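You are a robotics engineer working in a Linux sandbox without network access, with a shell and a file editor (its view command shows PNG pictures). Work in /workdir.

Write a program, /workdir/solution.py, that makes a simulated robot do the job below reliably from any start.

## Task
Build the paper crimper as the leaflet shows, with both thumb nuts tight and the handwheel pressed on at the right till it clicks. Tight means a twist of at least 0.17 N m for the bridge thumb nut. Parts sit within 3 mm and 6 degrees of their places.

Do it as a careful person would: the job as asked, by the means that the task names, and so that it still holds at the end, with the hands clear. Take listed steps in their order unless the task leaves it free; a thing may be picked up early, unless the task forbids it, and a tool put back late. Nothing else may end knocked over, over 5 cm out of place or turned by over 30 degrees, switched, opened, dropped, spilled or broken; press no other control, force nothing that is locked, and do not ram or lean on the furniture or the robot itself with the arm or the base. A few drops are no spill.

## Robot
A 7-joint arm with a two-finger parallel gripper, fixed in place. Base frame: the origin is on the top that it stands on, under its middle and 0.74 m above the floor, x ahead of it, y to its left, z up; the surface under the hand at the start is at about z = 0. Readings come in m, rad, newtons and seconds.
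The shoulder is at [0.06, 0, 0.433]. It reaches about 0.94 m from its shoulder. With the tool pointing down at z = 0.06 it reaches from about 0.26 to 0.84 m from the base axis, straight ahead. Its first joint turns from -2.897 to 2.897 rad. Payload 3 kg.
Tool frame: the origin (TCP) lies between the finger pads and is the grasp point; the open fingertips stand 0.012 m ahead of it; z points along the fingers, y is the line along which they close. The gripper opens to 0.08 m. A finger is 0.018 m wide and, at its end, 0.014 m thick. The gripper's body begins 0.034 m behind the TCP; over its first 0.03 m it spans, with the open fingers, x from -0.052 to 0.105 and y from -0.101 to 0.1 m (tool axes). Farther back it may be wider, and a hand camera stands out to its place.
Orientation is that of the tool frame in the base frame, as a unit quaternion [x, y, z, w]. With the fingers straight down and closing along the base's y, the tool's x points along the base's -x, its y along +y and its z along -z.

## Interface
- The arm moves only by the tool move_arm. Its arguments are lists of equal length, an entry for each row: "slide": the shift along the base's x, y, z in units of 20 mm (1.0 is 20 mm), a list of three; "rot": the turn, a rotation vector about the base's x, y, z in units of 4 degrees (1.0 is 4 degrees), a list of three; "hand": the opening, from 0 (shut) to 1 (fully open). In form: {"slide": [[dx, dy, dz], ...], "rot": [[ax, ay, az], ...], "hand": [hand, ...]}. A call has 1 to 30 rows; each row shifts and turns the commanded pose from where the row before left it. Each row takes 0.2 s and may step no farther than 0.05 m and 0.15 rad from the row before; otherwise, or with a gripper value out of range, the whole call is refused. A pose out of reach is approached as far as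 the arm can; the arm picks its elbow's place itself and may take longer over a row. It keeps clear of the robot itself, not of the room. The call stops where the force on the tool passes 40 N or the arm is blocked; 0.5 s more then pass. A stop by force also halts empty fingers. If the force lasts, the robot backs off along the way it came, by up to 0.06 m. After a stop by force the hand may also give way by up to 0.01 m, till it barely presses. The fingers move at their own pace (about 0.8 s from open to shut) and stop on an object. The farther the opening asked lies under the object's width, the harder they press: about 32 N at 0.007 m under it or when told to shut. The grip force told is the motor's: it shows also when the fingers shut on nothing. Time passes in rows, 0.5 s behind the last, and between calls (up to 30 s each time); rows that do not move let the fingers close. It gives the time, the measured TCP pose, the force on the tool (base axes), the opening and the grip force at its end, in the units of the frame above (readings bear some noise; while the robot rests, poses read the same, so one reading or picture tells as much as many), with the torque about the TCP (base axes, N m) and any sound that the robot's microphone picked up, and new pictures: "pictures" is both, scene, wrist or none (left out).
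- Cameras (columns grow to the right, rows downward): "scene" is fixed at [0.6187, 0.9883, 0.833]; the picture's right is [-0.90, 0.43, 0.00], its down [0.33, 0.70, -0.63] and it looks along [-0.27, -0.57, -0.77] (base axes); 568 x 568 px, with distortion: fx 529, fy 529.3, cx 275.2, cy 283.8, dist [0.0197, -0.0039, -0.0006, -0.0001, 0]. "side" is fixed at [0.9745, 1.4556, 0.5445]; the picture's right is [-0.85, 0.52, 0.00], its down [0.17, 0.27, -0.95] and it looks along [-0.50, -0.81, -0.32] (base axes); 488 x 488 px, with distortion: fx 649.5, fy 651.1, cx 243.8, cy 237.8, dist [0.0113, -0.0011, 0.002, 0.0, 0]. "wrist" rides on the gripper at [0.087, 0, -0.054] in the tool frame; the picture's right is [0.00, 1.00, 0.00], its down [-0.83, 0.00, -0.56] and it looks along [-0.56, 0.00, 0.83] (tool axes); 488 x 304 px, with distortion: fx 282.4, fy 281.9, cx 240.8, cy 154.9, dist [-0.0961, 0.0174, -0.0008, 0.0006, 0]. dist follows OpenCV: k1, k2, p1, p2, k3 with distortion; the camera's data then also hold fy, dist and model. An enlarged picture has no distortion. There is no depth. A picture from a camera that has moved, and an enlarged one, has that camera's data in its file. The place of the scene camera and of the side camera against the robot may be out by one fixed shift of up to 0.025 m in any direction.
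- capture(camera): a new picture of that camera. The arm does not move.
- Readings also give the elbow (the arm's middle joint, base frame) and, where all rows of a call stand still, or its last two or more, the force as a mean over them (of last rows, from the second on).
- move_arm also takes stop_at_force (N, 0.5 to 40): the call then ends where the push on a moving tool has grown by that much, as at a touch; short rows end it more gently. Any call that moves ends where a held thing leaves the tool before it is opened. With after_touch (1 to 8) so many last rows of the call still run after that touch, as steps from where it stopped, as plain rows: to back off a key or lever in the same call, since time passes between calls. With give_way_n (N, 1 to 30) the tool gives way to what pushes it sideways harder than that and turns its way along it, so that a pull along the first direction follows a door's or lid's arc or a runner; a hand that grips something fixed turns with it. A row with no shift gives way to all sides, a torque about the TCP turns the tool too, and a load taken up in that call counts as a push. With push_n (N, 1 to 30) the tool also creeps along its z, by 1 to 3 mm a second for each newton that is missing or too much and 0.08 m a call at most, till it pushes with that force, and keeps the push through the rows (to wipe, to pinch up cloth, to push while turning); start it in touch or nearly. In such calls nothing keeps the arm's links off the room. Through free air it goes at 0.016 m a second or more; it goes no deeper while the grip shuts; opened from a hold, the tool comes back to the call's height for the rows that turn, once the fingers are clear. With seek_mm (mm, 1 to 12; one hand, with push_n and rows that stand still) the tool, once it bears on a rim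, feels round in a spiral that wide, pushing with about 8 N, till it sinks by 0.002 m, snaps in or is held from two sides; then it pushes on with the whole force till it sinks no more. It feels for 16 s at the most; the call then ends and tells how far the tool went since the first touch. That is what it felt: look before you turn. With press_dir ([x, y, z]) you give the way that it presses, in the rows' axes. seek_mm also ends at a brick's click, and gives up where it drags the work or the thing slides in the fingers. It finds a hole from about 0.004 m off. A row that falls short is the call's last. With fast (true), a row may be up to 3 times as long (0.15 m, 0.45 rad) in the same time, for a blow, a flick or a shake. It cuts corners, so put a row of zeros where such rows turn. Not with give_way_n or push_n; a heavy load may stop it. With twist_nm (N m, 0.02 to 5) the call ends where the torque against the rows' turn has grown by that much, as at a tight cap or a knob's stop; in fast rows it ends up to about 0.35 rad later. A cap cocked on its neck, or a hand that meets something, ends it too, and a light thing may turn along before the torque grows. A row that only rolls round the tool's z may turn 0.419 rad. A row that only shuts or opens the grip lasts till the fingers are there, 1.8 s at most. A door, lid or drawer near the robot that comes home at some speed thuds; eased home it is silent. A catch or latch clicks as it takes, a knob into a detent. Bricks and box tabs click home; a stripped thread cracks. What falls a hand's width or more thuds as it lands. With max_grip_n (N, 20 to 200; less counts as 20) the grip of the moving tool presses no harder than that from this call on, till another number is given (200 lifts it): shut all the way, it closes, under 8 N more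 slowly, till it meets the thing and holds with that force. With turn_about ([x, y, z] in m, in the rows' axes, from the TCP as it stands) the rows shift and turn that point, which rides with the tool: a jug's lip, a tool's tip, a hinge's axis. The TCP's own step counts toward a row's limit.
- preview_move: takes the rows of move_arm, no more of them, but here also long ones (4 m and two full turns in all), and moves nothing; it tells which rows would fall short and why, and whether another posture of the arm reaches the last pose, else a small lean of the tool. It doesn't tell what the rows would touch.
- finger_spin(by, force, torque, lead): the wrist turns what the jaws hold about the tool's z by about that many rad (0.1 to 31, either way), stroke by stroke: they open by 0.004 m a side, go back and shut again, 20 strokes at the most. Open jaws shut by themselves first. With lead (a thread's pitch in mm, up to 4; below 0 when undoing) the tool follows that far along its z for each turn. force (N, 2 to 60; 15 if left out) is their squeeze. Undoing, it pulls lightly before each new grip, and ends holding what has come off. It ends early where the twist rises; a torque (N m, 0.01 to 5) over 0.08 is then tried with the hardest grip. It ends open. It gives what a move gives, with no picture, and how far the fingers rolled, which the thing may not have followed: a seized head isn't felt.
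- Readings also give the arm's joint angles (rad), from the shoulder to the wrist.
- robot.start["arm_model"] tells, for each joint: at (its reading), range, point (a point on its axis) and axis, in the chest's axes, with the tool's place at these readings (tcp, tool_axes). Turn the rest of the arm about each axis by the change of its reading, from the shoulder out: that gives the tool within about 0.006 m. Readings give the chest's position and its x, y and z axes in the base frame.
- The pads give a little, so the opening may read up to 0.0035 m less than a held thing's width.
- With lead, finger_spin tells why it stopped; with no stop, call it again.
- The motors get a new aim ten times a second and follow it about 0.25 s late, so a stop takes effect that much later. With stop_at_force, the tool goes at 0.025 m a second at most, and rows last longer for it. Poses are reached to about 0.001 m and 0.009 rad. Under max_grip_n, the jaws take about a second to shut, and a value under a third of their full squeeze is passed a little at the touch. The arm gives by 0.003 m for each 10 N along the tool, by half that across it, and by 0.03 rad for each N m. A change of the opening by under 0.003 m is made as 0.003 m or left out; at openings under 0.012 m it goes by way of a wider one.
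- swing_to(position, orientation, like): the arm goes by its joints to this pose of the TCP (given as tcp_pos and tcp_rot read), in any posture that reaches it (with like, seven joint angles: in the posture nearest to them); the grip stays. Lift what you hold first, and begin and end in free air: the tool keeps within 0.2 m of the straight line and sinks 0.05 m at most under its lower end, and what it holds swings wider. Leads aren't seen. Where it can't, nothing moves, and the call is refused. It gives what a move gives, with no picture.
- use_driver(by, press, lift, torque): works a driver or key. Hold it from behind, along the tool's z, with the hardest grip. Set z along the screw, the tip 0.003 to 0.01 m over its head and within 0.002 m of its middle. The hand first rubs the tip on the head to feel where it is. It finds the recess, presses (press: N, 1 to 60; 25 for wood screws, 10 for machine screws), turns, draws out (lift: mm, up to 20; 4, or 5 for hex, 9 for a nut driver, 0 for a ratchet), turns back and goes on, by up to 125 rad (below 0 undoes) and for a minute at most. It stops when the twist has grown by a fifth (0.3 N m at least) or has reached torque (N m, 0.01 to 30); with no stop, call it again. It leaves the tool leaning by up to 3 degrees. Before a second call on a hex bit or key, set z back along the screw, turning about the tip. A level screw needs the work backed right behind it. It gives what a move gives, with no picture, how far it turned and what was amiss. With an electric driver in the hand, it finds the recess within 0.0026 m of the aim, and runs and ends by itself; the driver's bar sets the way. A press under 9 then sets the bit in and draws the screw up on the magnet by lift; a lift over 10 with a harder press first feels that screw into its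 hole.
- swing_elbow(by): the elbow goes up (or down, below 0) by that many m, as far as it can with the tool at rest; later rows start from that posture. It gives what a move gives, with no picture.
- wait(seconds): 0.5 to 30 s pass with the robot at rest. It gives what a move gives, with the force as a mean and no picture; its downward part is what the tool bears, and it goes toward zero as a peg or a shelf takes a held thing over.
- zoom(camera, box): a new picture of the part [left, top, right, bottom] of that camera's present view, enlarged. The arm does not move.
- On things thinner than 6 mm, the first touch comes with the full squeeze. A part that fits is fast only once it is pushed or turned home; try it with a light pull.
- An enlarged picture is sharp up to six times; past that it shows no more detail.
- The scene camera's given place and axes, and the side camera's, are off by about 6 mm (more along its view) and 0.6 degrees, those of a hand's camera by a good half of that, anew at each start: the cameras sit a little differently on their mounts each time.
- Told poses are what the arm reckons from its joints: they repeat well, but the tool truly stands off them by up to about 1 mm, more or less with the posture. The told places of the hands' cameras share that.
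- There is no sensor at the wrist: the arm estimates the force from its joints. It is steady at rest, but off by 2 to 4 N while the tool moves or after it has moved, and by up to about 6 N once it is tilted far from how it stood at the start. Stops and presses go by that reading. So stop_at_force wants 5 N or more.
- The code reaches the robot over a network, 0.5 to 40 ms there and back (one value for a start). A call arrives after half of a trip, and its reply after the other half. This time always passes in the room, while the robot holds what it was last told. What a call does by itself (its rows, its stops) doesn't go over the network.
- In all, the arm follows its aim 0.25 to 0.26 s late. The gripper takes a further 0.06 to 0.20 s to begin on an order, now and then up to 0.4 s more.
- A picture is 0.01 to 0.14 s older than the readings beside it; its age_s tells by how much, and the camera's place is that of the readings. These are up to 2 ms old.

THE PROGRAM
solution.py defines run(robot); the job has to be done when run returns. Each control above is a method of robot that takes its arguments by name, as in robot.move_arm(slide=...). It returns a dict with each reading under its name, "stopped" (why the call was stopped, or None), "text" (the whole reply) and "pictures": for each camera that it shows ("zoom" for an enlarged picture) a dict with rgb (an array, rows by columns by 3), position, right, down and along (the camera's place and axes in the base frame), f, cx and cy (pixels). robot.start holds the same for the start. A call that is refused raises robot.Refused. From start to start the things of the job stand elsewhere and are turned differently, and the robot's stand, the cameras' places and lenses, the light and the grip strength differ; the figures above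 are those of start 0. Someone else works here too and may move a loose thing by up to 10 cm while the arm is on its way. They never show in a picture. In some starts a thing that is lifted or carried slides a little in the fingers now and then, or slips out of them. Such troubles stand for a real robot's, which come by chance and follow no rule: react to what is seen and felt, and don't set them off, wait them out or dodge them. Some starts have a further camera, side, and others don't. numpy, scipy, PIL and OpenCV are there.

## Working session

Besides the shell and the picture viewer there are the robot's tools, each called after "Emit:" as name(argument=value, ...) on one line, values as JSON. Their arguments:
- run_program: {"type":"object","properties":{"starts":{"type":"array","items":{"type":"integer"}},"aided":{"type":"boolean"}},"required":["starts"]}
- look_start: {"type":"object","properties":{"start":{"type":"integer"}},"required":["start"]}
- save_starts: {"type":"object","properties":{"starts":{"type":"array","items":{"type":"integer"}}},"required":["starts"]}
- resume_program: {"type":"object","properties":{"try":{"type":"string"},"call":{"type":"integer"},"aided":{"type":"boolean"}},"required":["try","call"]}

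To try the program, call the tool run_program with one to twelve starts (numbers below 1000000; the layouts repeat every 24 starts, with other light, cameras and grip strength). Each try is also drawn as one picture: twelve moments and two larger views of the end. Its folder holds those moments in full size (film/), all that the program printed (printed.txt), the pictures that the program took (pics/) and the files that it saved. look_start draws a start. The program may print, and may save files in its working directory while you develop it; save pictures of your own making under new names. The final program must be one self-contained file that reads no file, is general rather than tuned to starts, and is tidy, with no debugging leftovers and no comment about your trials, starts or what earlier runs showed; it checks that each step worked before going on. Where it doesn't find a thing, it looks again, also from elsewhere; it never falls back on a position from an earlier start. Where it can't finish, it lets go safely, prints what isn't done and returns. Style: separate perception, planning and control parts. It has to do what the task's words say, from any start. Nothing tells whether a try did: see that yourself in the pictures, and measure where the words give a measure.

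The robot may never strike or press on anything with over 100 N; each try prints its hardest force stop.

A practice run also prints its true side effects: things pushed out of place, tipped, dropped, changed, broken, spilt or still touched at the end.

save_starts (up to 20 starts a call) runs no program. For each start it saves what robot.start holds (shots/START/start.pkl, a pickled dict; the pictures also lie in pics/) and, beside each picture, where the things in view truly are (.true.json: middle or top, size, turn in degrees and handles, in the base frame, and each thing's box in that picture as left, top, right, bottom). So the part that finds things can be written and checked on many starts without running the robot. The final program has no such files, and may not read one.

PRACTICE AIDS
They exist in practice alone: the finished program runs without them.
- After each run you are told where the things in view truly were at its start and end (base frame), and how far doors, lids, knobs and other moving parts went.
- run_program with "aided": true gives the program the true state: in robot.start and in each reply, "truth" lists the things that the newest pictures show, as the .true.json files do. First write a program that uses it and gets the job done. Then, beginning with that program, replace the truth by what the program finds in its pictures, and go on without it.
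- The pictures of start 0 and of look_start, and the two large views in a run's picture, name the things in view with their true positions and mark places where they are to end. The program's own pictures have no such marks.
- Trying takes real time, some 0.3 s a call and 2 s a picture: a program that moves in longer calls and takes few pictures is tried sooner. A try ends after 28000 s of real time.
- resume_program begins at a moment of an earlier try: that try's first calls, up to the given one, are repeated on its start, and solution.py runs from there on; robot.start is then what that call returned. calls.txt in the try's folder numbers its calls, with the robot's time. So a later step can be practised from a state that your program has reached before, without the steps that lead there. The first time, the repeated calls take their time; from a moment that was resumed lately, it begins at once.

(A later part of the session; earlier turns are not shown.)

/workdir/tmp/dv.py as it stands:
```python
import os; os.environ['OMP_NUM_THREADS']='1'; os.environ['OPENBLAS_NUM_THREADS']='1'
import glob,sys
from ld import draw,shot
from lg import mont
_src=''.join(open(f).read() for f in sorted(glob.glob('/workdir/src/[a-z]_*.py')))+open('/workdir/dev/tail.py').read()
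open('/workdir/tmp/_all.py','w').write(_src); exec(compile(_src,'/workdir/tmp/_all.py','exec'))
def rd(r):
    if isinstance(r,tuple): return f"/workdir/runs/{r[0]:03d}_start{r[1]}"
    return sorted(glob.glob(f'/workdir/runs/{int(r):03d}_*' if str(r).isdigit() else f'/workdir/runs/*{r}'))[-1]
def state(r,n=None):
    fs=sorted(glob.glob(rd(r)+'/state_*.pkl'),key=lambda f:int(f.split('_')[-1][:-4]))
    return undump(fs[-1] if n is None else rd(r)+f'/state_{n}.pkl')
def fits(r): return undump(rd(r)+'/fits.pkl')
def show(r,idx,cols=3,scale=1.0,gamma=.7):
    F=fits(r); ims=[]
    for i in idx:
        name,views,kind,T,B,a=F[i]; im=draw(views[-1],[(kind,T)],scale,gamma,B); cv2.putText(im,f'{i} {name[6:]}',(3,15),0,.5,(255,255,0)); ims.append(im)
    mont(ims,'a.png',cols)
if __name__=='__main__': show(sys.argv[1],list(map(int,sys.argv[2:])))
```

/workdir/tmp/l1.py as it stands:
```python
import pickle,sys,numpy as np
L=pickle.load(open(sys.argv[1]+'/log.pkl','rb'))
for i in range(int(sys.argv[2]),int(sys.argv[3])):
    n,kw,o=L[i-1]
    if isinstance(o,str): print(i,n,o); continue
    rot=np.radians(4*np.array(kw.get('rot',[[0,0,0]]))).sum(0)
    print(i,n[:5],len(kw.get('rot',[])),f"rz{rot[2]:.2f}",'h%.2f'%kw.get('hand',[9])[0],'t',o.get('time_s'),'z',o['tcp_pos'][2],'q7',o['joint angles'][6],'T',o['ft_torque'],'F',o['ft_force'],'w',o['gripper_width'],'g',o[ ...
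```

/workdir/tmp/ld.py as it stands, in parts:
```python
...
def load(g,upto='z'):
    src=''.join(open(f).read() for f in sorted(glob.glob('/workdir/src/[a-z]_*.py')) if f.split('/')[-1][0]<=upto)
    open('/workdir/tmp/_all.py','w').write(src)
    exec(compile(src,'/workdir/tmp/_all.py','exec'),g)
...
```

```bash
cd /workdir; ./dt 28 0 160 | grep -v "frame frame" | sed -n '/===== 4 /,$p' | cut -c1-140 | head -170
```

```text
#126 t230 do ===== 4 black pressure block
  #130 [42] loose block q0.84 (s0.80 c1.00 v1.00) d-0.7 -1.1 -1.2 -0.8 -2.7 1.8 at [169.6 420.1  12.6]
  #130 [43] loose block q0.90 (s0.87 c1.00 v1.00) d-1.0 4.8 -4.6 15.8 -2.6 -0.0 at [169.3 420.7  11.5]
  #136 [44] loose block q0.81 (s0.76 c1.00 v1.00) d-0.2 -0.3 1.5 5.0 5.1 1.9 at [169.2 420.5  13. ]
  #141 [45] loose block q0.76 (s0.69 c1.00 v1.00) d0.0 0.2 -0.4 -1.4 -1.3 -0.5 at [169.2 420.7  12.6]
#141 t245 take black pressure block p32 r14 w16 [-0. 15.] c5.0
  #153 [47] held block q0.71 (s0.63 c0.95 v0.92) d-4.1 0.4 5.2 0.4 -7.9 -0.1
  #155 [48] held block q0.74 (s0.65 c1.00 v0.92) d-0.0 0.2 -0.2 -0.0 0.2 0.0
#156 t267 enter 
  #158 move_arm {'push_n': 10, 'seek_mm': 4, 'press_dir': [-0.00032296320131936163, 0.0010676576915772205, -0.9999993779007179]} z0.1239 f[1
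  #160 [50] held block q0.73 (s0.64 c1.00 v0.92) d-0.0 -0.3 -0.2 -0.1 0.1 0.0
#162 t283 enter 
  #163 move_arm {'stop_at_force': 14} z0.1242 f[0.0, -2.5, 0.8] w0.0151  row 13: the force on the tool changed by a 
  #164 move_arm {'push_n': 10, 'seek_mm': 4, 'press_dir': [-0.00029000907573093415, 0.000916273389825594, -0.9999995381687984]} z0.1239 f[0.
#166 t295 put_down 
  #167 [52] held block q0.94 (s0.93 c1.00 v0.90) d1.3 0.2 -2.7 -0.2 -21.3 0.1
  #170 [53] held block q0.95 (s0.92 c1.00 v0.82) d-0.0 -0.3 0.1 -0.0 -0.1 -0.1
Setback: the black pressure block jams.
#173 t309 do ===== 4 black pressure block
  #177 [54] loose block q0.82 (s0.71 c1.00 v1.00) d-0.2 0.4 -0.0 -0.0 0.1 -0.8 at [301.6 262.7  14. ]
  #182 [55] loose block q0.89 (s0.82 c1.00 v1.00) d-0.0 0.2 -0.0 -0.1 0.0 0.3 at [301.6 262.9  14. ]
#182 t317 take black pressure block p0 r0 w16 [ 0. 14.] c1.4
  #189 move_arm {} z0.0609 f[-0.2, -0.7, 0.0] w0.0  row 1: the held thing left the tool; the c 
Setback: the black pressure block has left the jaws.
#189 t327 do ===== 4 black pressure block
#189 t327 survey 
  #201 [56] loose block q0.90 (s0.84 c1.00 v1.00) d0.4 0.4 0.5 0.7 -0.7 -0.8 at [304.3 262.   14. ]
  #206 [57] loose block q0.92 (s0.88 c1.00 v1.00) d-0.2 0.1 0.1 -0.1 -0.1 0.3 at [304.2 262.1  14.1]
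#206 t359 take black pressure block p0 r0 w16 [ 0. 14.] c1.4
  #216 [59] held block q0.91 (s0.86 c1.00 v0.80) d0.1 0.1 0.4 0.2 -0.3 -0.1
  #218 [60] held block q0.89 (s0.86 c1.00 v0.89) d-0.0 0.4 -0.0 0.2 -0.1 0.1
#220 t380 enter 
  #224 [62] seated block q0.95 (s0.92 c0.92 v0.90) d-0.2 -0.0 -0.0 -0.4 0.1 0.1
#224 t385 do ===== 5 black pressure block
  #228 [63] loose block q0.78 (s0.70 c1.00 v1.00) d-2.6 -3.6 -5.2 0.5 -1.5 -0.0 at [147.8 484.8   8. ]
  #228 [64] loose block q0.88 (s0.84 c1.00 v1.00) d0.5 0.3 -2.6 -1.1 0.2 -0.4 at [148.  485.1   7. ]
  #233 [65] loose block q0.92 (s0.89 c1.00 v1.00) d-0.2 -0.4 1.0 -1.0 0.9 -0.0 at [147.8 484.7   8. ]
#233 t399 take black pressure block p0 r-0 w28 [0. 7.] c0.8
#239 t408 put_down 
  #240 [66] held block q0.95 (s0.93 c1.00 v0.85) d-1.7 -0.4 0.7 -0.1 -2.4 0.0
  #244 [67] held block q0.93 (s0.90 c0.99 v0.86) d-0.1 0.5 -0.0 0.1 0.7 0.0
  #251 [68] loose block q0.87 (s0.79 c1.00 v1.00) d1.5 -1.3 -0.0 -0.1 -0.0 1.8 at [223.8 362.4  14. ]
  #256 [69] loose block q0.88 (s0.80 c1.00 v1.00) d-0.1 0.1 0.0 -0.1 -0.1 -0.4 at [223.8 362.6  14. ]
#256 t432 take black pressure block p0 r-0 w16 [ 0. 14.] c1.3
  #267 [71] held block q0.97 (s0.94 c1.00 v0.88) d-1.5 0.9 3.9 0.1 0.0 -0.3
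  #269 [72] held block q0.96 (s0.94 c1.00 v0.86) d-0.1 -0.1 -0.1 -0.0 0.3 -0.1
#271 t454 enter 
  #273 move_arm {'push_n': 10, 'seek_mm': 4, 'press_dir': [0.0006603843773116412, 0.0009520945648764306, -0.9999993287039799]} z0.1141 f[-0.
  #276 [74] seated block q0.93 (s0.91 c0.92 v0.78) d0.6 0.4 0.1 -0.8 0.2 -0.2
#276 t462 do ===== 6 silver bridge
  #280 [75] loose bridge q1.00 (s1.00 c0.99 v0.96) d0.8 2.2 3.1 0.2 -1.0 0.1 at [420.  301.7  17. ]
  #280 [76] loose bridge q1.00 (s1.00 c0.99 v0.96) d-0.0 -0.0 0.2 0.0 0.8 0.0 at [420.  301.7  17. ]
  #284 [77] loose bridge q0.93 (s0.90 c0.93 v0.94) d-0.2 -0.0 0.1 -0.1 0.1 0.1 at [419.8 301.7  17.1]
#284 t471 take silver bridge p0 r0 w54 [0. 5.] c0.5
  #295 [79] held bridge q0.91 (s0.86 c0.97 v0.60) d-0.0 -0.0 0.7 -0.0 -0.2 0.3
  #297 [80] held bridge q0.91 (s0.86 c0.97 v0.62) d-0.2 -0.3 -0.4 -0.0 0.2 -0.0
#299 t496 enter 
  #303 [82] seated bridge q0.91 (s0.89 c1.00 v0.94) d0.4 0.3 0.0 0.4 -0.3 -0.1
#303 t502 do ===== 7 thumb nut
  #307 [83] loose nut q0.84 (s0.76 c0.92 v1.00) d-0.0 -0.4 -0.0 -0.0 0.1 75.9 at [359.1 177.7  12. ]
  #312 [84] loose nut q0.86 (s0.77 c0.96 v1.00) d0.1 0.0 0.1 -0.0 -0.0 2.4 at [359.1 177.7  12.1]
#312 t515 take thumb nut p0 r0 w24 [0. 7.] c0.6
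  #318 move_arm {} z0.0433 f[0.8, -0.9, 1.0] w0.0  row 5: the held thing left the tool; the c 
Setback: the thumb nut has left the jaws.
#318 t524 do ===== 7 thumb nut
#318 t524 survey 
  #330 [85] loose nut q0.85 (s0.77 c0.92 v1.00) d0.4 0.5 0.2 1.9 1.1 81.3 at [358.7 177.6  12. ]
  #335 [86] loose nut q0.86 (s0.77 c0.99 v1.00) d0.2 -0.3 0.1 -0.1 0.0 -0.5 at [358.9 177.3  12.1]
#335 t546 take thumb nut p-0 r-0 w24 [0. 7.] c0.6
  #346 [88] held nut q0.99 (s0.98 c1.00 v0.89) d-0.1 -0.5 -0.6 -0.1 0.1 0.0
  #348 [89] held nut q0.99 (s0.98 c0.99 v0.93) d0.1 0.3 0.2 0.0 -0.1 0.0
#350 t573 enter 
  #352 move_arm {'push_n': 10, 'seek_mm': 4, 'press_dir': [0.002437090948169608, -0.002700756437323659, -0.9999933832292964]} z0.132 f[0.8, 
  #356 [91] seated nut q0.90 (s0.87 c0.97 v1.00) d0.1 0.3 5.4 0.2 0.5 0.5
#356 t588 tighten 
  #363 finger_spin {'by': np.float64(13.910662436867385), 'force': 60, 'torque': 0.3, 'lead': 1.0} z0.1313 f[0.2, 0.1, 1.5] w0.0376  None fi
  #364 finger_spin {'by': np.float64(13.910662436867385), 'force': 60, 'torque': 0.3, 'lead': 1.0} z0.1286 f[0.6, 0.9, 1.0] w0.0376  None fi
  #365 finger_spin {'by': np.float64(13.910662436867385), 'force': 60, 'torque': 0.3, 'lead': 1.0} z0.1276 f[0.1, -0.5, -0.2] w0.0377  the t
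  #366 finger_spin {'by': 1.0, 'force': 60, 'torque': 0.3, 'lead': 1.0} z0.1274 f[0.1, -0.2, 1.1] w0.0377  None fingers rolled: 0.995 stroke
  #367 finger_spin {'by': 1.0, 'force': 60, 'torque': 0.25, 'lead': 1.0} z0.1272 f[0.1, 0.2, 0.4] w0.0377  the twist at the wrist rose to th
  #370 [92] seated nut q0.89 (s0.85 c0.99 v1.00) d-0.1 0.0 -0.0 -0.1 0.4 -0.0
#370 t768 do ===== 8 thumb nut
  #374 [93] loose nut q0.91 (s0.87 c0.93 v1.00) d-0.2 -0.6 -0.0 -1.5 -0.2 4.8 at [276.3 750.5  12. ]
  #379 [94] loose nut q0.93 (s0.89 c0.94 v1.00) d-0.0 -0.0 0.3 -0.0 0.0 -1.1 at [276.3 750.4  12.3]
#379 t784 take thumb nut p10 r-0 w24 [ 0. 10.] c1.3
  #385 move_arm {} z0.0485 f[0.3, 0.5, 0.6] w0.0  row 5: the held thing left the tool; the c 
Setback: the thumb nut has left the jaws.
#385 t792 do ===== 8 thumb nut
#385 t792 survey 
  #397 [95] loose nut q0.91 (s0.87 c0.92 v1.00) d-0.1 -0.4 0.1 -0.9 0.6 -0.9 at [276.1 751.3  12. ]
  #402 [96] loose nut q0.93 (s0.88 c0.94 v1.00) d-0.1 -0.0 0.5 0.0 -0.0 -2.0 at [276.  751.3  12.5]
#402 t821 take thumb nut p10 r0 w24 [ 0. 10.] c1.4
#408 t830 put_down 
  #409 [97] held nut q0.98 (s0.96 c1.00 v0.93) d-0.2 -0.6 -0.8 -0.2 0.9 -0.0
  #413 [98] held nut q0.96 (s0.94 c1.00 v0.93) d-0.0 1.1 0.1 -0.1 0.2 -0.0
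  #414 move_arm {'stop_at_force': 7} z0.0228 f[0.3, -0.5, 1.6] w0.0239  row 16: the force on the tool changed by a 
  #420 [99] loose nut q0.88 (s0.81 c0.93 v1.00) d-1.0 2.1 0.0 0.0 0.1 -149.8 at [217.3 369.7  12. ]
  #425 [100] loose nut q0.91 (s0.85 c0.97 v1.00) d-0.1 -0.1 0.1 -0.0 -0.0 2.0 at [217.2 369.7  12.1]
#425 t854 take thumb nut p-0 r-0 w24 [0. 8.] c0.5
  #436 [102] held nut q0.99 (s0.99 c1.00 v0.90) d0.0 -0.7 0.2 0.3 -0.0 0.0
  #438 [103] held nut q0.99 (s0.98 c1.00 v0.93) d-0.0 0.2 -0.0 0.2 0.1 0.0
#440 t878 enter 
  #445 [105] seated nut q0.91 (s0.86 c0.98 v1.00) d0.0 -0.1 5.0 0.6 0.5 -0.1
#445 t888 tighten 
  #452 finger_spin {'by': np.float64(13.066193976356594), 'force': 60, 'torque': 0.3, 'lead': 1.0} z0.1307 f[0.0, 0.4, 1.1] w0.0377  None fi
  #453 finger_spin {'by': np.float64(13.066193976356594), 'force': 60, 'torque': 0.3, 'lead': 1.0} z0.1282 f[0.4, -0.6, 0.6] w0.0376  None f
  #454 finger_spin {'by': np.float64(13.066193976356594), 'force': 60, 'torque': 0.3, 'lead': 1.0} z0.1268 f[0.3, -0.1, 1.3] w0.0377  the tw
  #455 finger_spin {'by': 1.0, 'force': 60, 'torque': 0.3, 'lead': 1.0} z0.1266 f[0.5, -0.2, 1.5] w0.0377  None fingers rolled: 0.995 stroke
  #456 finger_spin {'by': 1.0, 'force': 60, 'torque': 0.25, 'lead': 1.0} z0.1264 f[0.3, -1.5, 0.6] w0.0377  the twist at the wrist rose to t
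  #459 [106] seated nut q0.88 (s0.81 c0.99 v1.00) d-0.2 -0.3 -0.1 0.0 0.3 -0.0
#459 t1069 do ===== 9 feed plate
  #463 [107] loose plate q0.71 (s0.59 c0.95 v1.00) d0.6 0.7 0.6 1.3 -3.6 0.1 at [432.1 699.   18.5]
  #463 [108] loose plate q0.79 (s0.70 c0.95 v1.00) d-1.9 -3.6 -1.3 -5.3 5.1 -0.1 at [431.9 698.8  18.5]
  #468 [109] loose plate q0.70 (s0.56 c0.94 v1.00) d0.1 0.1 0.6 -0.5 -4.4 0.3 at [432.  698.9  19.1]
  #473 [110] loose plate q0.74 (s0.62 c0.94 v1.00) d-0.5 0.3 0.3 0.3 2.4 -0.2 at [431.5 699.1  19.5]
#473 t1093 take feed plate p9 r-2 w60 [-0.  0.] c0.7
#479 t1102 put_down 
  #480 [111] held plate q0.98 (s0.98 c0.96 v0.55) d-1.0 -0.5 1.4 -0.1 0.4 -0.0
  #484 [112] held plate q0.86 (s0.84 c0.87 v0.55) d-0.2 1.2 -0.1 0.0 0.8 -0.0
  #490 [113] loose plate q0.85 (s0.75 c0.99 v1.00) d-1.3 0.3 -0.0 -0.0 0.1 0.2 at [326.5 323.5  18.5]
  #494 [114] loose plate q0.82 (s0.73 c0.97 v1.00) d0.0 -0.1 -0.1 -0.1 -0.1 -0.0 at [326.5 323.4  18.4]
#494 t1128 take feed plate p-10 r0 w56 [0. 3.] c0.5
  #502 swing_to {} z0.1776 f[1.4, -0.2, -0.3] w0.0  the held thing left the tool; the commande heard: thud
Setback: the feed plate has left the jaws.
#503 t1141 do ===== 9 feed plate
#503 t1141 survey 
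  #513 [115] loose plate q0.95 (s0.91 c1.00 v1.00) d0.1 -0.7 -1.5 0.9 0.0 0.1 at [342.5 349.6  17.8]
  #517 [116] loose plate q0.86 (s0.78 c0.97 v1.00) d0.2 -0.1 -0.0 -0.3 -0.2 -0.1 at [342.7 349.5  17.8]
#517 t1157 take feed plate p10 r0 w56 [-0.  0.] c0.5
  #524 move_arm {} z0.1391 f[1.2, -2.0, -0.5] w0.0307  row 3: the held thing left the tool; the c 
Setback: the feed plate has left the jaws.
#524 t1169 do ===== 9 feed plate
#524 t1169 survey 
  #534 [117] loose plate q0.00 (s0.00 c0.00 v0.00) d-0.0 -0.1 -6.5 3.1 -11.8 -0.0 at [119.7 140.5  12.5]
  #538 [118] loose plate q0.17 (s0.29 c0.34 v0.38) d-4.9 -7.7 7.4 3.0 -0.2 0.0 at [114.8 132.9  26.4]
  #542 [119] loose plate q0.68 (s0.53 c0.95 v1.00) d0.3 1.9 -2.6 -1.3 -1.0 -1.1 at [277.5 410.7  16.9]
  #542 [120] loose plate q0.39 (s0.14 c0.93 v1.00) d2.1 -3.0 3.9 -1.7 -7.9 -1.7 at [278.2 409.   19.6]
  #547 [121] loose plate q0.58 (s0.42 c0.95 v1.00) d-1.9 2.6 0.7 -1.9 -3.0 -1.2 at [275.6 413.4  17.6]
Setback: the feed plate isn't where it was.
#547 t1200 do ===== 9 feed plate
#547 t1200 survey 
  #559 [122] loose plate q0.57 (s0.38 c0.94 v1.00) d-5.1 -5.3 0.2 -3.8 0.6 -6.5 at [274.5 409.4  20.8]
  #559 [123] loose plate q0.49 (s0.24 c0.99 v1.00) d1.9 -0.4 -0.7 -12.0 -3.9 -6.2 at [277.1 413.   18.5]
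  #564 [124] loose plate q0.53 (s0.35 c0.93 v1.00) d3.7 7.1 -1.4 6.2 2.9 2.2 at [278.1 416.4  19.3]
  #569 [125] loose plate q0.53 (s0.33 c0.94 v1.00) d0.2 -0.3 0.0 0.3 0.1 0.0 at [278.4 416.1  19.3]
#569 t1230 take feed plate p9 r0 w56 [0. 6.] c0.7
Setback: the jaws didn't get round the feed plate.
#576 t1244 do ===== 9 feed plate
#576 t1244 survey 
  #587 [126] loose plate q0.00 (s0.00 c0.00 v0.00) d-0.0 -0.0 -6.4 -0.6 -14.1 -0.0 at [119.5 142.6  12.5]
  #591 [127] loose plate q0.45 (s0.37 c0.77 v0.44) d0.1 -7.5 8.5 8.1 -3.4 -1.8 at [119.6 135.1  27.5]
  #591 [128] loose plate q0.49 (s0.36 c0.86 v0.45) d-0.8 -1.4 -1.3 -1.6 1.0 0.6 at [115.9 121.2  16.7]
  #597 [129] loose plate q0.56 (s0.39 c0.96 v1.00) d-3.1 -2.8 4.2 4.5 -8.2 -0.6 at [273.4 412.4  20.8]
  #597 [130] loose plate q0.60 (s0.43 c0.93 v1.00) d4.1 -5.3 8.4 3.0 -9.7 -1.8 at [278.  408.   27.4]
  #601 [131] loose plate q0.56 (s0.40 c0.93 v1.00) d-1.6 0.8 -1.3 -3.1 0.7 1.3 at [276.4 408.8  26.1]
Setback: the feed plate isn't where it was.
#601 t1279 do ===== 9 feed plate
#601 t1279 survey 
  #612 [132] loose plate q0.00 (s0.00 c0.00 v0.00) d-0.0 -0.1 -6.1 -1.8 -13.0 -0.0 at [119.2 143.6  12.5]
  #616 [133] loose plate q0.51 (s0.41 c0.92 v0.42) d-10.6 -15.4 -2.0 6.5 8.9 0.2 at [108.6 128.3  16.6]
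  #616 [134] loose plate q0.50 (s0.37 c0.90 v0.45) d-2.2 -4.3 -2.5 -8.2 4.5 2.3 at [114.3 116.6  15.8]
Setback: the feed plate can't be gripped.
#616 t1298 do ===== 9 feed plate
  #620 [135] loose plate q0.00 (s0.00 c0.00 v0.00) d0.0 0.0 0.0 0.0 0.0 0.0 at [108.6 128.3  16.6]
  #625 [136] loose plate q0.00 (s0.00 c0.00 v0.00) d0.0 0.0 0.0 0.0 0.0 0.0 at [108.6 128.3  16.6]
#625 t1313 survey 
  #636 [137] loose plate q0.81 (s0.72 c1.00 v1.00) d2.8 4.6 6.7 4.4 -6.8 4.0 at [274.4 414.2  26.3]
  #636 [138] loose plate q0.57 (s0.36 c0.96 v1.00) d5.2 4.4 2.4 12.6 -8.3 -0.6 at [272.7 413.1  21.5]
Setback: the feed plate can't be gripped.
#636 t1325 do ===== 9 feed plate
```

```bash
cd /workdir/tmp; python -c "
from dv import *
show((28,0),[115,116,119,121,125,131,137,134,135],3,0.85)"; cd ..; cat src/d_search.py
```

```text
# ================================================================================================
# Perception: searching pictures for things
# ================================================================================================

def sweep(view, kind, placings, shifts, blockers=(), known=None):
    """Scores each placing at each shift by the edges and the colour that it would meet."""
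    maps, colour = view.edge_maps, view.colours[kind.colour]
    if known is not None:
        maps, colour = np.where(known, 0.15, maps), np.where(known, 0.4, colour)
    maps = np.pad(maps, ((0, 0), (1, 1), (1, 1)), constant_values=0.1)
    scores = np.zeros((len(placings), len(shifts)))
    for row, placing in enumerate(placings):
        points, _, normals = view.samples(kind.shape, placing, blockers)
        if len(points) < 20:
            continue
        chosen = np.linspace(0, len(points) - 1, min(len(points), 110)).astype(int)
        channels = np.rint(np.arctan2(*normals[chosen].T[::-1]) * 8 / np.pi).astype(int) % 8
        pixels = view.project(points[chosen] + shifts[:, None])[0]
        pixels = np.clip(np.rint(pixels) + 1, 0, view.size + 1).astype(int)
        members = np.eye(8)[channels]
        counts = members.sum(0)
        means = maps[channels, pixels[..., 1], pixels[..., 0]] @ members / np.maximum(counts, 1)
        edges = np.exp(np.log(means + 0.05) @ (counts ** 0.7) / (counts ** 0.7).sum())
        filling = carry(placing, kind.shape.filling)
        filling = filling[unhidden(filling, view.eye, blockers)]
        tint = view.read(colour, view.project(filling + shifts[:, None])[0])
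        scores[row] = edges * (0.2 + tint.sum(1) / max(len(filling), 1))
    return scores


def search_step(kind):
    return float(np.clip(kind.shape.radius / 9, 1.8 * MM, 4.5 * MM))


def lying(kind, up, yaw, floor):
    """The pose of a kind that rests on a level floor with its middle over the origin."""
    tipping = pose(turn=(np.pi, 0, 0)) if up[2] < -0.99 else pose(
        turn=unit(np.cross(up, UP)) * np.arccos(np.clip(up[2], -1, 1)))
    placing = turned(UP, yaw) @ tipping
    middle = carry(placing, kind.shape.middle)
    return shifted(placing, (-middle[0], -middle[1], floor + kind.depth(up)))


def ways_to_lie(kind, floor):
    placings = []
    for up in kind.rests:
        span = 180 if any(np.allclose(twin[:3, :3] @ up, up) for twin in kind.twins) else 360
        count = np.radians(span) * kind.shape.radius / (1.6 * search_step(kind))
        if kind.spindle is not None and abs(kind.spindle @ up) > 0.9:
            count = 1
        level = floor + (kind.stand / 2 if up is kind.rests[0] else 0)
        placings += [lying(kind, up, yaw, level)
                     for yaw in np.linspace(0, span, int(np.ceil(count)), endpoint=False)]
    return placings


def straightened(kind, placing, degrees=2.5):
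    """The same pose without the spin that a round thing doesn't show, and level if nearly so."""
    if kind.spindle is not None:
        across = np.cross(UP, placing[:3, :3] @ kind.spindle)
        if np.linalg.norm(across) > 0.07:
            across = placing[:3, :3].T @ across * (1 if kind.spindle[0] else -1)
            placing = placing @ pose(turn=kind.spindle * np.arctan2(
                np.cross(AXIS_Y, across) @ kind.spindle, across[1]))
    up = placing[:3, :3] @ np.round(placing[2, :3])
    if up[2] / max(np.linalg.norm(up), 1e-9) > np.cos(np.radians(degrees)) and np.linalg.norm(up) < 1.1:
        placing = about_middle(kind, placing, np.cross(up, UP))
    return placing


def best_guesses(kind, candidates, places):
    """From scored poses, the best few orientations at each of the best few places."""
    groups = []
    for _, placing in sorted(candidates, key=lambda candidate: -candidate[0]):
        middle = carry(placing, kind.shape.middle)
        group = next((group for group in groups if np.linalg.norm(
            carry(group[0], kind.shape.middle) - middle) < 0.8 * kind.shape.radius), None)
        if group is None:
            groups += [[placing]] if len(groups) < places else []
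        elif len(group) < 4 and all(kind.mismatch(placing, other)[1] > 28 for other in group):
            group.append(placing)
    return groups


def promising(view, kind, spots, known):
    """The spots that have the kind's colour, with edges of crossing directions around them."""
    size = max(int(kind.shape.radius / view.pixel_size(spots.mean(0))), 3)
    pixels = view.project(spots)[0]
    tint = view.read(cv2.blur(view.colours[kind.colour] * ~known, (size, size)), pixels)
    busy = np.array([view.read(cv2.blur(edges * ~known, (2 * size, 2 * size)), pixels)
                     for edges in view.edge_maps])
    crossing = np.minimum(busy, np.maximum(np.roll(busy, 3, 0), np.roll(busy, 4, 0))).max(0)
    merit = ramp(tint, 0.12, 0.45) * crossing
    best = np.argsort(-merit)[:7000]
    return spots[best[merit[best] > 0.001]]


def search(view, kind, spots, blockers=(), places=1, floor=MAT_TOP):
    """Fits of a kind that lies with its middle near one of the spots, the best first."""
    step = search_step(kind)
    placings = ways_to_lie(kind, floor)
    height = carry(placings[0], kind.shape.middle)[2]
    spots = np.column_stack([spots, np.full(len(spots), height)])
    spots = spots[view.shows(view.project(spots)[0], 0)]
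    if not len(spots):
        return []
    view = view.cropped(spots, kind.shape.radius + 0.02)
    coarse = view.shrunk(2.2 * view.pixel_size(spots.mean(0)) / step)
    known = np.zeros(coarse.rgb.shape[:2], bool)
    for body, placing in blockers if floor == MAT_TOP else ():
        known |= cv2.dilate(coarse.outline(body, placing), None) > 0
    spots = promising(coarse, kind, spots, known)
    cell = 0.3 * np.linalg.norm(view.eye - spots.mean(0)) if len(spots) else 1
    cells = np.floor((spots - spots.min(0, initial=9)) / cell) @ (1, 1000, 0)
    candidates = []
    for number in np.unique(cells):
        group = spots[cells == number] * (1, 1, 0)
        centre = group.mean(0)
        here = [shifted(placing, centre) for placing in placings]
        scores = sweep(coarse, kind, here, group - centre, known=known)
        best = scores.argmax(0)
        for column in np.argsort(-scores.max(0))[:150]:
            candidates.append((scores[best[column], column], shifted(placings[best[column]], group[column])))
        for row, column in enumerate(scores.argmax(1)):
            candidates.append((scores[row, column], shifted(placings[row], group[column])))
    prior = stiffness((15, 15, 4), (5, 5, 20))
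    groups = [[fit([view], kind, guess, prior, blockers, slack=1.5 * step) for guess in group]
              for group in best_guesses(kind, candidates, places)]
    fits = [max(group, key=lambda found: found.quality + 0.1 * (kind.tilt(found.pose) < 25))
            for group in groups]
    return sorted(fits, key=lambda found: -found.quality)


def refit(views, kind, placings, shifts, prior, blockers):
    """The best fit that starts from the first placing, or from another placing and a shift."""
    middle = carry(placings[0], kind.shape.middle)
    step = max(search_step(kind) / 2, 1.2 * MM)
    views = [view.cropped(carry(placings[0], kind.shape.corners), 0.03) for view in views]
    scores = sum(sweep(view.shrunk(2.2 * view.pixel_size(middle) / step), kind, placings, shifts, blockers)
                 for view in views)
    guesses = [placings[0]]
    for row, column in zip(*np.unravel_index(np.argsort(-scores, axis=None)[:200], scores.shape)):
        guess = shifted(placings[row], shifts[column])
        differences = [kind.mismatch(guess, other) for other in guesses]
        if len(guesses) < 6 and all(distance > 2.5 * MM or angle > 7 for distance, angle in differences):
            guesses.append(guess)
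    fits = [fit(views, kind, guess, prior, blockers, slack=1.5 * step) for guess in guesses]
    return max(fits, key=lambda found: found.quality + 0.02 * (found is fits[0]))


def about_middle(kind, placing, turn):
    middle = carry(placing, kind.shape.middle)
    return pose(middle, turn) @ pose(-middle) @ placing


def refit_loose(views, kind, guess, floors, blockers):
    """The fit of a thing near the guess: at rest on one of the floors, unless it is clearly not."""
    angle = min(12, 0.25 / kind.shape.radius)
    turns = [(0, 0, 0)] + [np.radians(angle) * side * axis for axis in np.eye(3) for side in SIDES]
    placings = [about_middle(kind, guess, turn) for turn in turns]
    if kind is DRIVE_ROLLER:
        placings += [placing @ HALF_TURN for placing in placings]
    steps = spread(6 * MM, 1.5 * MM)
    free = refit(views, kind, placings, grid(steps, steps, steps), stiffness((9, 9, 4), (6, 6, 15)), blockers)
    level = straightened(kind, free.pose, 15)
    ray = carry(level, kind.shape.middle) - views[-1].eye
    rises = level[2, 3] - kind.depth(level[2, :3]) - np.array(floors)
    resting = [fit(views, kind, shifted(level, -rise * ray / min(ray[2], -0.05)),
                   stiffness((3, 3, 0.2), (0.2, 0.2, 5)), blockers) for rise in rises]
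    sunk = free.pose[2, 3] - kind.depth(free.pose[2, :3]) < min(floors) - 3 * MM
    return max(resting + [free] * (not sunk), key=lambda found: found.quality - 0.07 * (found is free))


def refit_held(view, kind, tool, in_hand, blockers):
    """The fit of a held thing, which may have sagged between the pads, or been pushed along them.

    One picture tells little of depth, so a shift other than downward needs strong evidence."""
    placings = [tool @ turned(AXIS_Y, pitch) @ in_hand for pitch in sorted(spread(28, 4), key=abs)]
    steps = spread(14 * MM, MM)
    closing = tool[:3, 1]
    level = unit(np.cross(UP, closing))
    axes = from_axes(tool[:3, 3], level, closing, np.cross(level, closing))
    still = fit([view], kind, placings[0], stiffness((0.15, 0.6, 0.3), (0.5, 0.5, 0.5), axes), blockers)
    sagged = refit([view], kind, placings, np.outer(steps, axes[:3, 2]),
                   stiffness((0.15, 0.6, 3), (0.7, 3, 0.7), axes), blockers)
    pushed = refit([view], kind, placings, grid(steps, [0], steps) @ axes[:3, :3].T,
                   stiffness((2, 0.6, 2), (0.7, 3, 0.7), axes), blockers)
    return max([(still, 0), (sagged, 0.06), (pushed, 0.2)], key=lambda pair: pair[0].quality - pair[1])[0]


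def refit_frame(view, kind, guess, prior, blockers, slack):
    first = fit([view], kind, guess, prior, blockers, slack=slack)
    return fit([view], kind, first.pose, prior, blockers, guess, 1.2 * MM)


def catch_frame(view, guess, blockers):
    """The fit of the bare frame in the picture of a camera that isn't calibrated yet."""
    placings = [guess @ turned(UP, yaw) for yaw in (0, -3, 3)]
    steps = spread(0.02, 2 * MM)
    shifts = grid(steps, steps, [0]) @ view.camera[:3, :3].T
    rough = refit([view], FRAME, placings, shifts, stiffness((8, 8, 8), (0.7, 0.7, 2)), blockers)
    return refit_frame(view, FRAME, rough.pose, stiffness((8, 8, 8), (2, 2, 2)), blockers, 2.5 * MM)


def refit_seated(view, step, frame, blockers):
    """The fit of a part that is in its seat, or on the last stretch of its way there."""
    way = frame[:3, :3] @ step.way[-1] * MM
    shifts = np.linspace(0 * way, way, int(np.linalg.norm(way) / MM))
    seat, prior = frame @ step.seat, stiffness((1, 1, 2), (2, 2, 2), frame)
    short = refit([view], step.kind, [seat], shifts, prior, blockers)
    home = fit([view], step.kind, seat, stiffness((0.5, 0.5, 0.3), (1, 1, 1), frame), blockers)
    return short if short.quality > home.quality + 0.12 else home


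def calibrate(sightings, things, camera_prior, wobble):
    """A camera's correction and the things' poses that explain best what it has seen.

    sightings are (view, number of the thing, fit), things are (pose, prior), and wobble is how
    much, in m and rad, the camera's told pose errs from one picture to the next."""
    weight = block_diag(camera_prior, *[prior for _, prior in things])
    pull = np.zeros(len(weight))
    for view, number, found in sightings:
        axes, arm = view.camera[:3, :3], found.pose[:3, 3] - view.eye
        lever = np.block([[axes, np.cross(axes.T, arm).T], [np.zeros((3, 3)), axes]])
        doubt = inverse(found.weight + np.eye(6)) + lever @ np.diag(np.repeat(wobble, 3) ** 2) @ lever.T
        rates = np.zeros((6, len(weight)))
        rates[:, :6] = -lever
        rates[:, 6 * number + 6:6 * number + 12] = np.eye(6)
        weight += rates.T @ inverse(doubt) @ rates
        pull += rates.T @ inverse(doubt) @ difference(things[number][0], found.pose)
    correction, *changes = np.linalg.solve(weight, pull).reshape(-1, 6)
    poses = [nudged(placing, change) for (placing, _), change in zip(things, changes)]
    return pose(correction[:3], correction[3:]), poses


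def calibrate_on_frame(shots, frame):
    """The wrist camera's correction and the frame's pose, from views and their blockers."""
    fits = [catch_frame(view, frame, blockers) for view, blockers in shots]
    for again in (True, False):
        enough = max(0.5, 0.85 * max(found.support for found in fits))
        sightings = [(view, 0, found) for (view, _), found in zip(shots, fits) if found.support > enough]
        if len(sightings) < 3:
            raise Setback("the frame isn't seen from enough sides")
        correction, (placing,) = calibrate(sightings, [(frame, stiffness((20, 20, 1), (0.2, 0.2, 5)))],
                                           stiffness((3, 3, 3), (0.5, 0.5, 0.5)), (0.3 * MM, 1e-3))
        for number, (view, blockers) in enumerate(shots * again):
            expected = view.camera @ inverse(view.camera @ correction) @ placing
            found = refit_frame(view, FRAME, expected, stiffness((4, 4, 4), (1, 1, 1)), blockers, 2 * MM)
            fits[number] = max(fits[number], found, key=lambda found: found.support)
    return correction, placing


def spots_around(place, radius, kind):
    steps = spread(radius, search_step(kind))
    offsets = grid(steps, steps)
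    return place[:2] + offsets[np.linalg.norm(offsets, axis=1) <= radius]


def spots_on(mat, margin, step):
    """Places on the mat and within a margin around it."""
    local = grid(spread(MAT_HALF[0] + margin, step), spread(MAT_HALF[1] + margin, step), [0])
    return carry(mat, local)[:, :2]


def find_mat(view):
    pixels = np.argwhere(blue_mask(view.rgb))[:, ::-1]
    if len(pixels) < 3000:
        return None
    centre, sides, angle = cv2.minAreaRect(view.ground(pixels, MAT_TOP)[:, :2].astype(np.float32))
    guess = pose((*centre, 0)) @ turned(UP, angle + 90 * (sides[1] > sides[0]))
    return fit([view], MAT, guess, stiffness((50, 50, 2), (0.1, 0.1, 5)), slack=0.04).pose


def find_leaflet(view, mat):
    """The leaflet's pose beside one of the mat's long sides, or None."""
    pink = cv2.GaussianBlur(view.colours["pink"], (0, 0), 0.005 / view.pixel_size(mat[:3, 3]))
    around = np.array([(0, 0), (0, 0.05), (-0.05, 0.015), (0.05, 0.015)])
    spots = LEAFLET_PATCHES[:, None] + around
    spots = carry(LEAFLET_FACE, np.concatenate([spots, np.zeros((*spots.shape[:2], 1))], axis=2))
    shifts = grid(spread(0.3, 0.007), 0.33 + spread(0.17, 0.007), [0])
    best = (2.5, None)
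    for side, yaw in itertools.product((mat, mat @ HALF_TURN), spread(36, 3)):
        points = carry(side, carry(turned(UP, yaw), spots) + shifts[:, None, None])
        values = view.read(pink, view.project(points)[0])
        scores = (values[..., 0] - values[..., 1:].mean(2)).sum(1)
        if scores.max() > best[0]:
            best = scores.max(), side @ pose(shifts[scores.argmax()]) @ turned(UP, yaw)
    return best[1]
```

View /workdir/tmp/a.png

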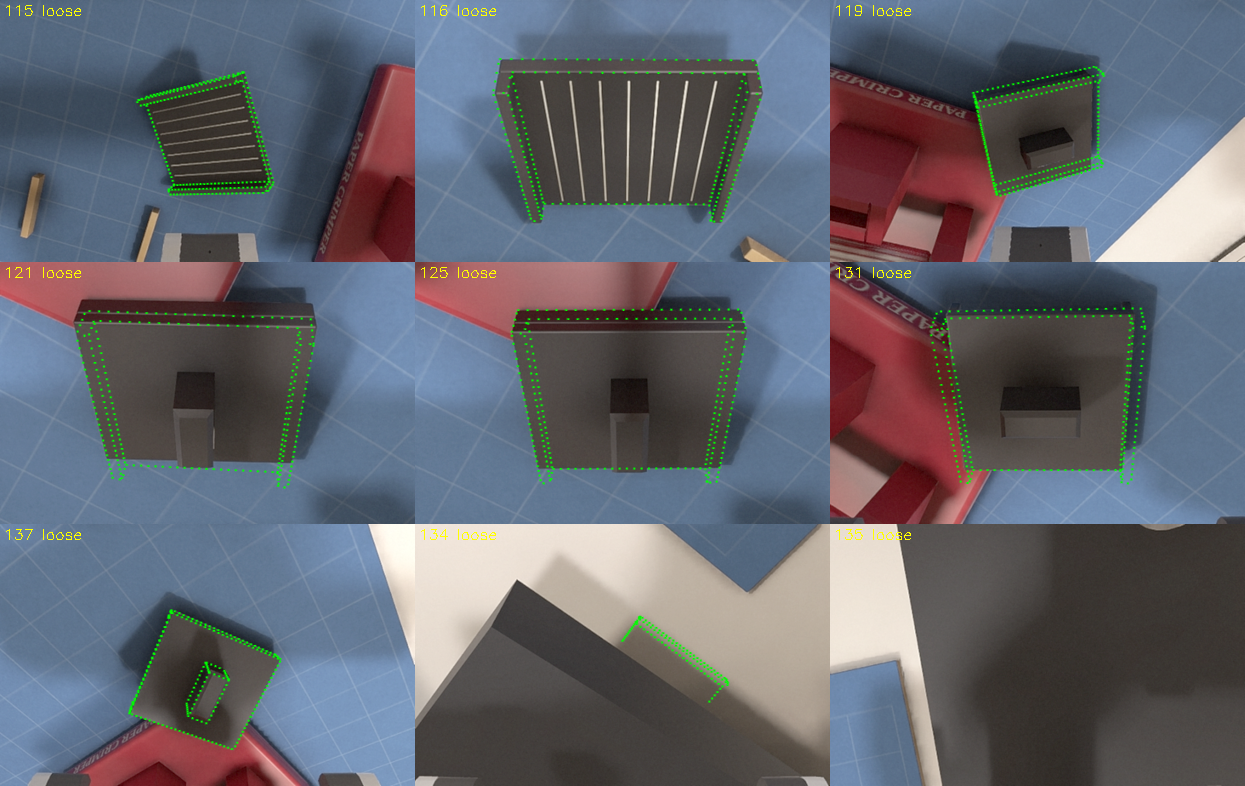

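```bash
cd /workdir; ./dt 28 3 170 | grep -v "frame frame" | sed -n '/===== 5 /,$p' | cut -c1-150 | head -42; echo; ./dt 28 4 170 | grep -v "frame frame" | sed -n '/===== 7 /,$p' | cut -c1-150 | head -32
```

```text
#177 t316 do ===== 5 black pressure block
  #181 [52] loose block q0.91 (s0.85 c1.00 v1.00) d0.1 -0.1 0.3 0.5 -0.3 -0.5 at [ 749.3 -407.    14. ]
  #184 [53] loose handwheel q0.55 (s0.45 c0.81 v1.00) d-0.7 0.4 1.7 -0.4 -1.1 0.5 at [ 761.6 -350.    33.8]
  #184 [54] loose handwheel q0.75 (s0.64 c0.91 v1.00) d0.1 0.2 0.5 -1.2 0.0 -0.0 at [ 753.6 -350.2   33.8]
  #187 [55] loose block q0.89 (s0.83 c1.00 v1.00) d0.3 0.2 -0.0 -0.0 -0.0 0.0 at [ 749.5 -406.8   14. ]
  #192 [56] loose block q0.90 (s0.83 c1.00 v1.00) d-0.1 -0.1 -0.2 0.0 0.0 -0.2 at [ 749.4 -406.8   13.8]
#192 t341 take black pressure block p40 r-0 w16 [ 5. 16.] c6.1
  #194 move_arm {'stop_at_force': 15} z0.0583 f[-0.8, 2.0, 0.6] w0.0255  row 3: the arm was blocked; the commanded  the forearm leant on something, up
Setback: the arm has met something.
#194 t344 do ===== 5 black pressure block
#194 t344 survey 
  #195 move_arm {} z0.1774 f[-0.4, -0.1, 0.7] w0.0255  None the forearm leant on something, up to 5 N
  #205 [57] loose block q0.90 (s0.85 c1.00 v1.00) d0.1 0.0 0.4 0.4 -0.3 -0.5 at [ 749.3 -406.9   14. ]
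  #209 [58] loose handwheel q0.54 (s0.45 c0.81 v1.00) d-1.1 -0.3 1.8 0.3 -1.0 0.1 at [ 761.3 -350.6   33.8]
  #209 [59] loose handwheel q0.76 (s0.66 c0.90 v1.00) d0.1 0.1 0.4 -2.6 -0.0 -0.1 at [ 753.4 -350.7   33.8]
  #213 [60] loose block q0.90 (s0.84 c1.00 v1.00) d-0.2 -0.2 -0.0 0.0 -0.0 0.0 at [ 749.2 -407.1   14. ]
  #218 [61] loose block q0.88 (s0.80 c1.00 v1.00) d0.0 0.1 0.2 -0.1 0.1 0.1 at [ 749.2 -407.    14.1]
#218 t395 take black pressure block p40 r0 w16 [ 5. 16.] c6.1
  #221 move_arm {'stop_at_force': 9} z0.0527 f[1.1, -0.2, 0.9] w0.0255  row 2: the arm was blocked; the commanded  the forearm leant on something, up 
  #223 move_arm {} z0.0684 f[1.6, 0.6, 0.8] w0.0357  None the forearm leant on something, up to 10 N
Setback: the jaws didn't get round the black pressure block.
#223 t402 do ===== 5 black pressure block
#223 t402 survey 
  #234 [62] loose block q0.91 (s0.86 c1.00 v1.00) d0.2 0.0 0.3 0.4 -0.4 -0.6 at [ 749.3 -406.9   14. ]
  #238 [63] loose handwheel q0.57 (s0.47 c0.81 v1.00) d-1.0 -0.2 1.8 0.4 -1.1 0.2 at [ 761.4 -350.5   33.8]
  #238 [64] loose handwheel q0.77 (s0.66 c0.91 v1.00) d0.0 0.1 0.3 -1.7 -0.1 -0.0 at [ 753.4 -350.6   33.8]
  #242 [65] loose block q0.87 (s0.79 c1.00 v1.00) d-0.1 0.2 -0.0 0.0 -0.0 -0.0 at [ 749.3 -406.7   14. ]
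  #247 [66] loose block q0.85 (s0.75 c1.00 v1.00) d0.1 0.0 0.1 -0.0 0.0 -0.3 at [ 749.4 -406.7   14.1]
#247 t453 take black pressure block p40 r0 w16 [ 5. 16.] c9.2
  #249 move_arm {'stop_at_force': 15} z0.0563 f[0.4, -0.2, 0.2] w0.0255  row 2: the arm was blocked; the commanded  the forearm leant on something, up
Setback: the arm has met something.
#249 t456 do ===== 5 black pressure block
#249 t456 survey 
  #250 move_arm {} z0.2337 f[-0.9, 0.1, -0.6] w0.0255  None the forearm leant on something, up to 7 N
  #260 [67] loose block q0.90 (s0.85 c1.00 v1.00) d0.1 0.0 0.3 0.5 -0.4 -0.5 at [ 749.2 -406.9   14. ]
  #264 [68] loose handwheel q0.54 (s0.45 c0.81 v1.00) d-1.0 -0.3 1.8 0.3 -1.1 0.1 at [ 761.4 -350.6   33.8]
  #264 [69] loose handwheel q0.76 (s0.65 c0.91 v1.00) d0.1 0.1 0.4 -1.7 -0.0 -0.0 at [ 753.4 -350.7   33.8]
  #268 [70] loose block q0.89 (s0.82 c1.00 v1.00) d0.1 -0.1 -0.0 -0.0 0.0 -0.0 at [ 749.3 -407.    14. ]
  #273 [71] loose block q0.87 (s0.79 c1.00 v1.00) d0.1 0.1 0.3 -0.1 0.0 0.4 at [ 749.3 -406.9   14.2]
#273 t510 take black pressure block p40 r0 w16 [ 5. 16.] c9.1
  #276 move_arm {'stop_at_force': 9} z0.0505 f[-1.3, 2.1, 0.3] w0.0255  row 2: the arm was blocked; the commanded  the forearm leant on something, up 
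Setback: the jaws didn't get round the black pressure block.

#210 t341 do ===== 7 thumb nut
  #214 [65] loose nut q0.91 (s0.86 c0.93 v1.00) d-0.2 1.8 0.1 1.3 -0.6 79.3 at [280.4 232.2  12. ]
  #219 [66] loose nut q0.92 (s0.87 c0.96 v1.00) d-0.1 -0.1 0.2 -0.2 0.1 0.3 at [280.4 232.1  12.2]
#219 t353 take thumb nut p0 r-0 w24 [0. 9.] c1.4
Setback: the jaws didn't get round the thumb nut.
#226 t363 do ===== 7 thumb nut
#226 t363 survey 
  #237 [67] loose nut q0.86 (s0.79 c0.92 v1.00) d0.8 2.0 1.7 4.7 -14.7 40.0 at [275.2 283.8  13.6]
  #242 [68] loose nut q0.93 (s0.88 c0.96 v1.00) d-0.9 -0.7 -1.6 -9.3 12.0 4.9 at [274.3 283.1  12. ]
  #247 [69] loose nut q0.93 (s0.89 c0.99 v1.00) d0.4 -0.4 -0.0 -0.0 0.0 4.2 at [274.7 282.8  12. ]
#247 t395 take thumb nut p0 r0 w24 [0. 9.] c1.2
#253 t404 put_down 
  #254 [70] held nut q0.97 (s0.95 c0.99 v1.00) d0.0 -0.3 0.2 0.4 0.0 0.0
  #258 [71] held nut q0.95 (s0.92 c0.99 v1.00) d0.2 0.4 0.6 0.3 -0.3 -0.0
  #265 [72] loose nut q0.90 (s0.97 c0.72 v1.00) d0.1 0.2 -1.2 12.8 5.7 -4.5 at [319.4 300.8  10.8]
  #265 [73] loose nut q0.76 (s0.80 c0.70 v1.00) d1.0 -1.3 1.3 5.2 -16.8 131.8 at [320.1 299.3  12. ]
  #270 [74] loose nut q0.89 (s0.85 c0.84 v1.00) d0.8 -1.6 1.9 -12.9 -5.4 1.7 at [320.2 299.2  12.6]
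  #275 [75] loose nut q0.90 (s0.87 c0.84 v1.00) d-0.0 0.1 -0.7 0.1 0.0 -0.9 at [320.1 299.3  11.9]
#275 t431 take thumb nut p-0 r-0 w24 [0. 9.] c0.9
#281 t440 put_down 
  #282 [76] held nut q0.98 (s0.97 c0.98 v1.00) d-0.1 0.2 -0.5 -0.2 0.5 0.0
Setback: there is no place for the thumb nut.
#282 t440 do ===== 7 thumb nut
#282 t440 put_down 
  #283 [77] held nut q0.97 (s0.96 c0.98 v1.00) d0.0 -0.0 0.1 -0.1 0.1 0.0
Setback: there is no place for the thumb nut.
#283 t440 do ===== 7 thumb nut
#283 t440 put_down 
  #284 [78] held nut q0.98 (s0.96 c0.97 v1.00) d-0.0 0.0 -0.0 -0.0 0.0 0.0
Setback: there is no place for the thumb nut.
#284 t440 do ===== 7 thumb nut
#284 t440 put_down 
```

```bash
cd /workdir; python tmp/l1.py runs/028_start3 192 196 | cut -c1-200;  python - <<'E'
import pickle
L=pickle.load(open('/workdir/runs/028_start3/log.pkl','rb'))
for i in (193,194,221): print(L[i-1][2]['text'][:900],'\n')
E
python tmp/l1.py runs/028_start4 219 227; python tmp/l1.py runs/028_start4 281 284; ./dt 28 4 | tail -8; ls runs/028_start3/film
```

```text
time_s: 342.9
tcp_pos: [0.6979, -0.3955, 0.0684]
tcp_rot: [0.935, -0.102, 0.337, 0.036]
ft_force: [-0.4, 1.1, 0.7]
mean force: [-0.34, 1.03, 0.59]
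ft_torque: [-0.07, 0.01, -0.11]
gripper_width: 0.0255
grasp_force: 0.0
joint angles: [-0.953, 1.211, 0.36, 1.534, -0.583, -0.162, -3.239]
elbow: [0.2711, -0.2459, 0.4721]
joints allow a turn about the tool's z of: [6.283, -1.047]
chest position: [0.0, -0.0001, 0.4328]
chest axes: [[1.0, 0.0, 0.0], [0.0, 1.0, 0.0], [0.0, 0.0, 1.0]] 

time_s: 344.5
tcp_pos: [0.7103, -0.4018, 0.0583]
tcp_rot: [0.932, -0.106, 0.343, 0.041]
ft_force: [-0.8, 2.0, 0.6]
ft_torque: [-0.22, 0.01, -0.19]
gripper_width: 0.0255
grasp_force: 0.1
joint angles: [-0.932, 1.272, 0.36, 1.445, -0.579, -0.152, -3.239]
elbow: [0.277, -0.243, 0.4521]
joints allow a turn about the tool's z of: [6.283, -0.873]
the forearm leant on something, up to 17 N
chest position: [0.0, -0.0001, 0.4328]
chest axes: [[1.0, 0.0, 0.0001], [0.0, 1.0, 0.0], [-0.0001, 0.0, 1.0]]
stops so far: 1
stopped in row 3: the arm was blocked; the commanded pose is now the measured one 

time_s: 399.4
tcp_pos: [0.7159, -0.3987, 0.0527]
tcp_rot: [0.934, -0.097, 0.342, 0.038]
ft_force: [1.1, -0.2, 0.9]
ft_torque: [0.05, 0.1, -0.31]
gripper_width: 0.0255
grasp_force: 0.1
joint angles: [-0.929, 1.293, 0.389, 1.431, -0.466, -0.14, -3.379]
elbow: [0.28, -0.2411, 0.446]
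joints allow a turn about the tool's z of: [6.283, -0.873]
the forearm leant on something, up to 26 N
chest position: [0.0, -0.0001, 0.4328]
chest axes: [[1.0, 0.0, 0.0], [0.0, 1.0, 0.0], [0.0, 0.0, 1.0]]
stops so far: 2
stopped in row 2: the arm was blocked; the commanded pose is now the measured one 

281 move_ 5 rz0.01 h0.00 t 440.0 z 0.0474 q7 -1.452 T [0.17, -0.09, -0.14] F [-0.7, -1.3, -0.9] w 0.0237 g 26.7  
  #295 [89] held nut q0.98 (s0.96 c0.99 v1.00) d-0.0 0.0 0.0 -0.0 -0.0 0.0
Setback: there is no place for the thumb nut.
#295 t440 finish 
#295 t440 put_down 
  #296 [90] held nut q0.98 (s0.96 c0.98 v1.00) d-0.0 -0.0 0.0 0.0 0.0 0.0
Setback: there is no place for the thumb nut.
Not done: thumb nut, thumb nut, feed plate, handwheel.
calls 296 sim 440.0 cpu 171 wall 567
00_0s.png
01_24s.png
02_91s.png
03_122s.png
04_175s.png
05_217s.png
06_304s.png
07_372s.png
08_490s.png
09_582s.png
10_708s.png
11_773s.pngTraceback (most recent call last):
  File "/workdir/tmp/l1.py", line 7, in <module>
    print(i,n[:5],len(kw.get('rot',[])),f"rz{rot[2]:.2f}",'h%.2f'%kw.get('hand',[9])[0],'t',o.get('time_s'),'z',o['tcp_pos'][2],'q7',o['joint angles'][6],'T',o['ft_torque'],'F',o['ft_force'],'w',o['gripper_width'],'g',o['grasp_force'],str(o['stopped'])[11:30],o.get('heard') or '')
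                                                                                                                ~^^^^^^^^^^^
KeyError: 'tcp_pos'
Traceback (most recent call last):
  File "/workdir/tmp/l1.py", line 7, in <module>
    print(i,n[:5],len(kw.get('rot',[])),f"rz{rot[2]:.2f}",'h%.2f'%kw.get('hand',[9])[0],'t',o.get('time_s'),'z',o['tcp_pos'][2],'q7',o['joint angles'][6],'T',o['ft_torque'],'F',o['ft_force'],'w',o['gripper_width'],'g',o['grasp_force'],str(o['stopped'])[11:30],o.get('heard') or '')
                                                                                                                ~^^^^^^^^^^^
KeyError: 'tcp_pos'
Traceback (most recent call last):
  File "/workdir/tmp/l1.py", line 7, in <module>
    print(i,n[:5],len(kw.get('rot',[])),f"rz{rot[2]:.2f}",'h%.2f'%kw.get('hand',[9])[0],'t',o.get('time_s'),'z',o['tcp_pos'][2],'q7',o['joint angles'][6],'T',o['ft_torque'],'F',o['ft_force'],'w',o['gripper_width'],'g',o['grasp_force'],str(o['stopped'])[11:30],o.get('heard') or '')
                                                                                                                ~^^^^^^^^^^^
KeyError: 'tcp_pos'
```

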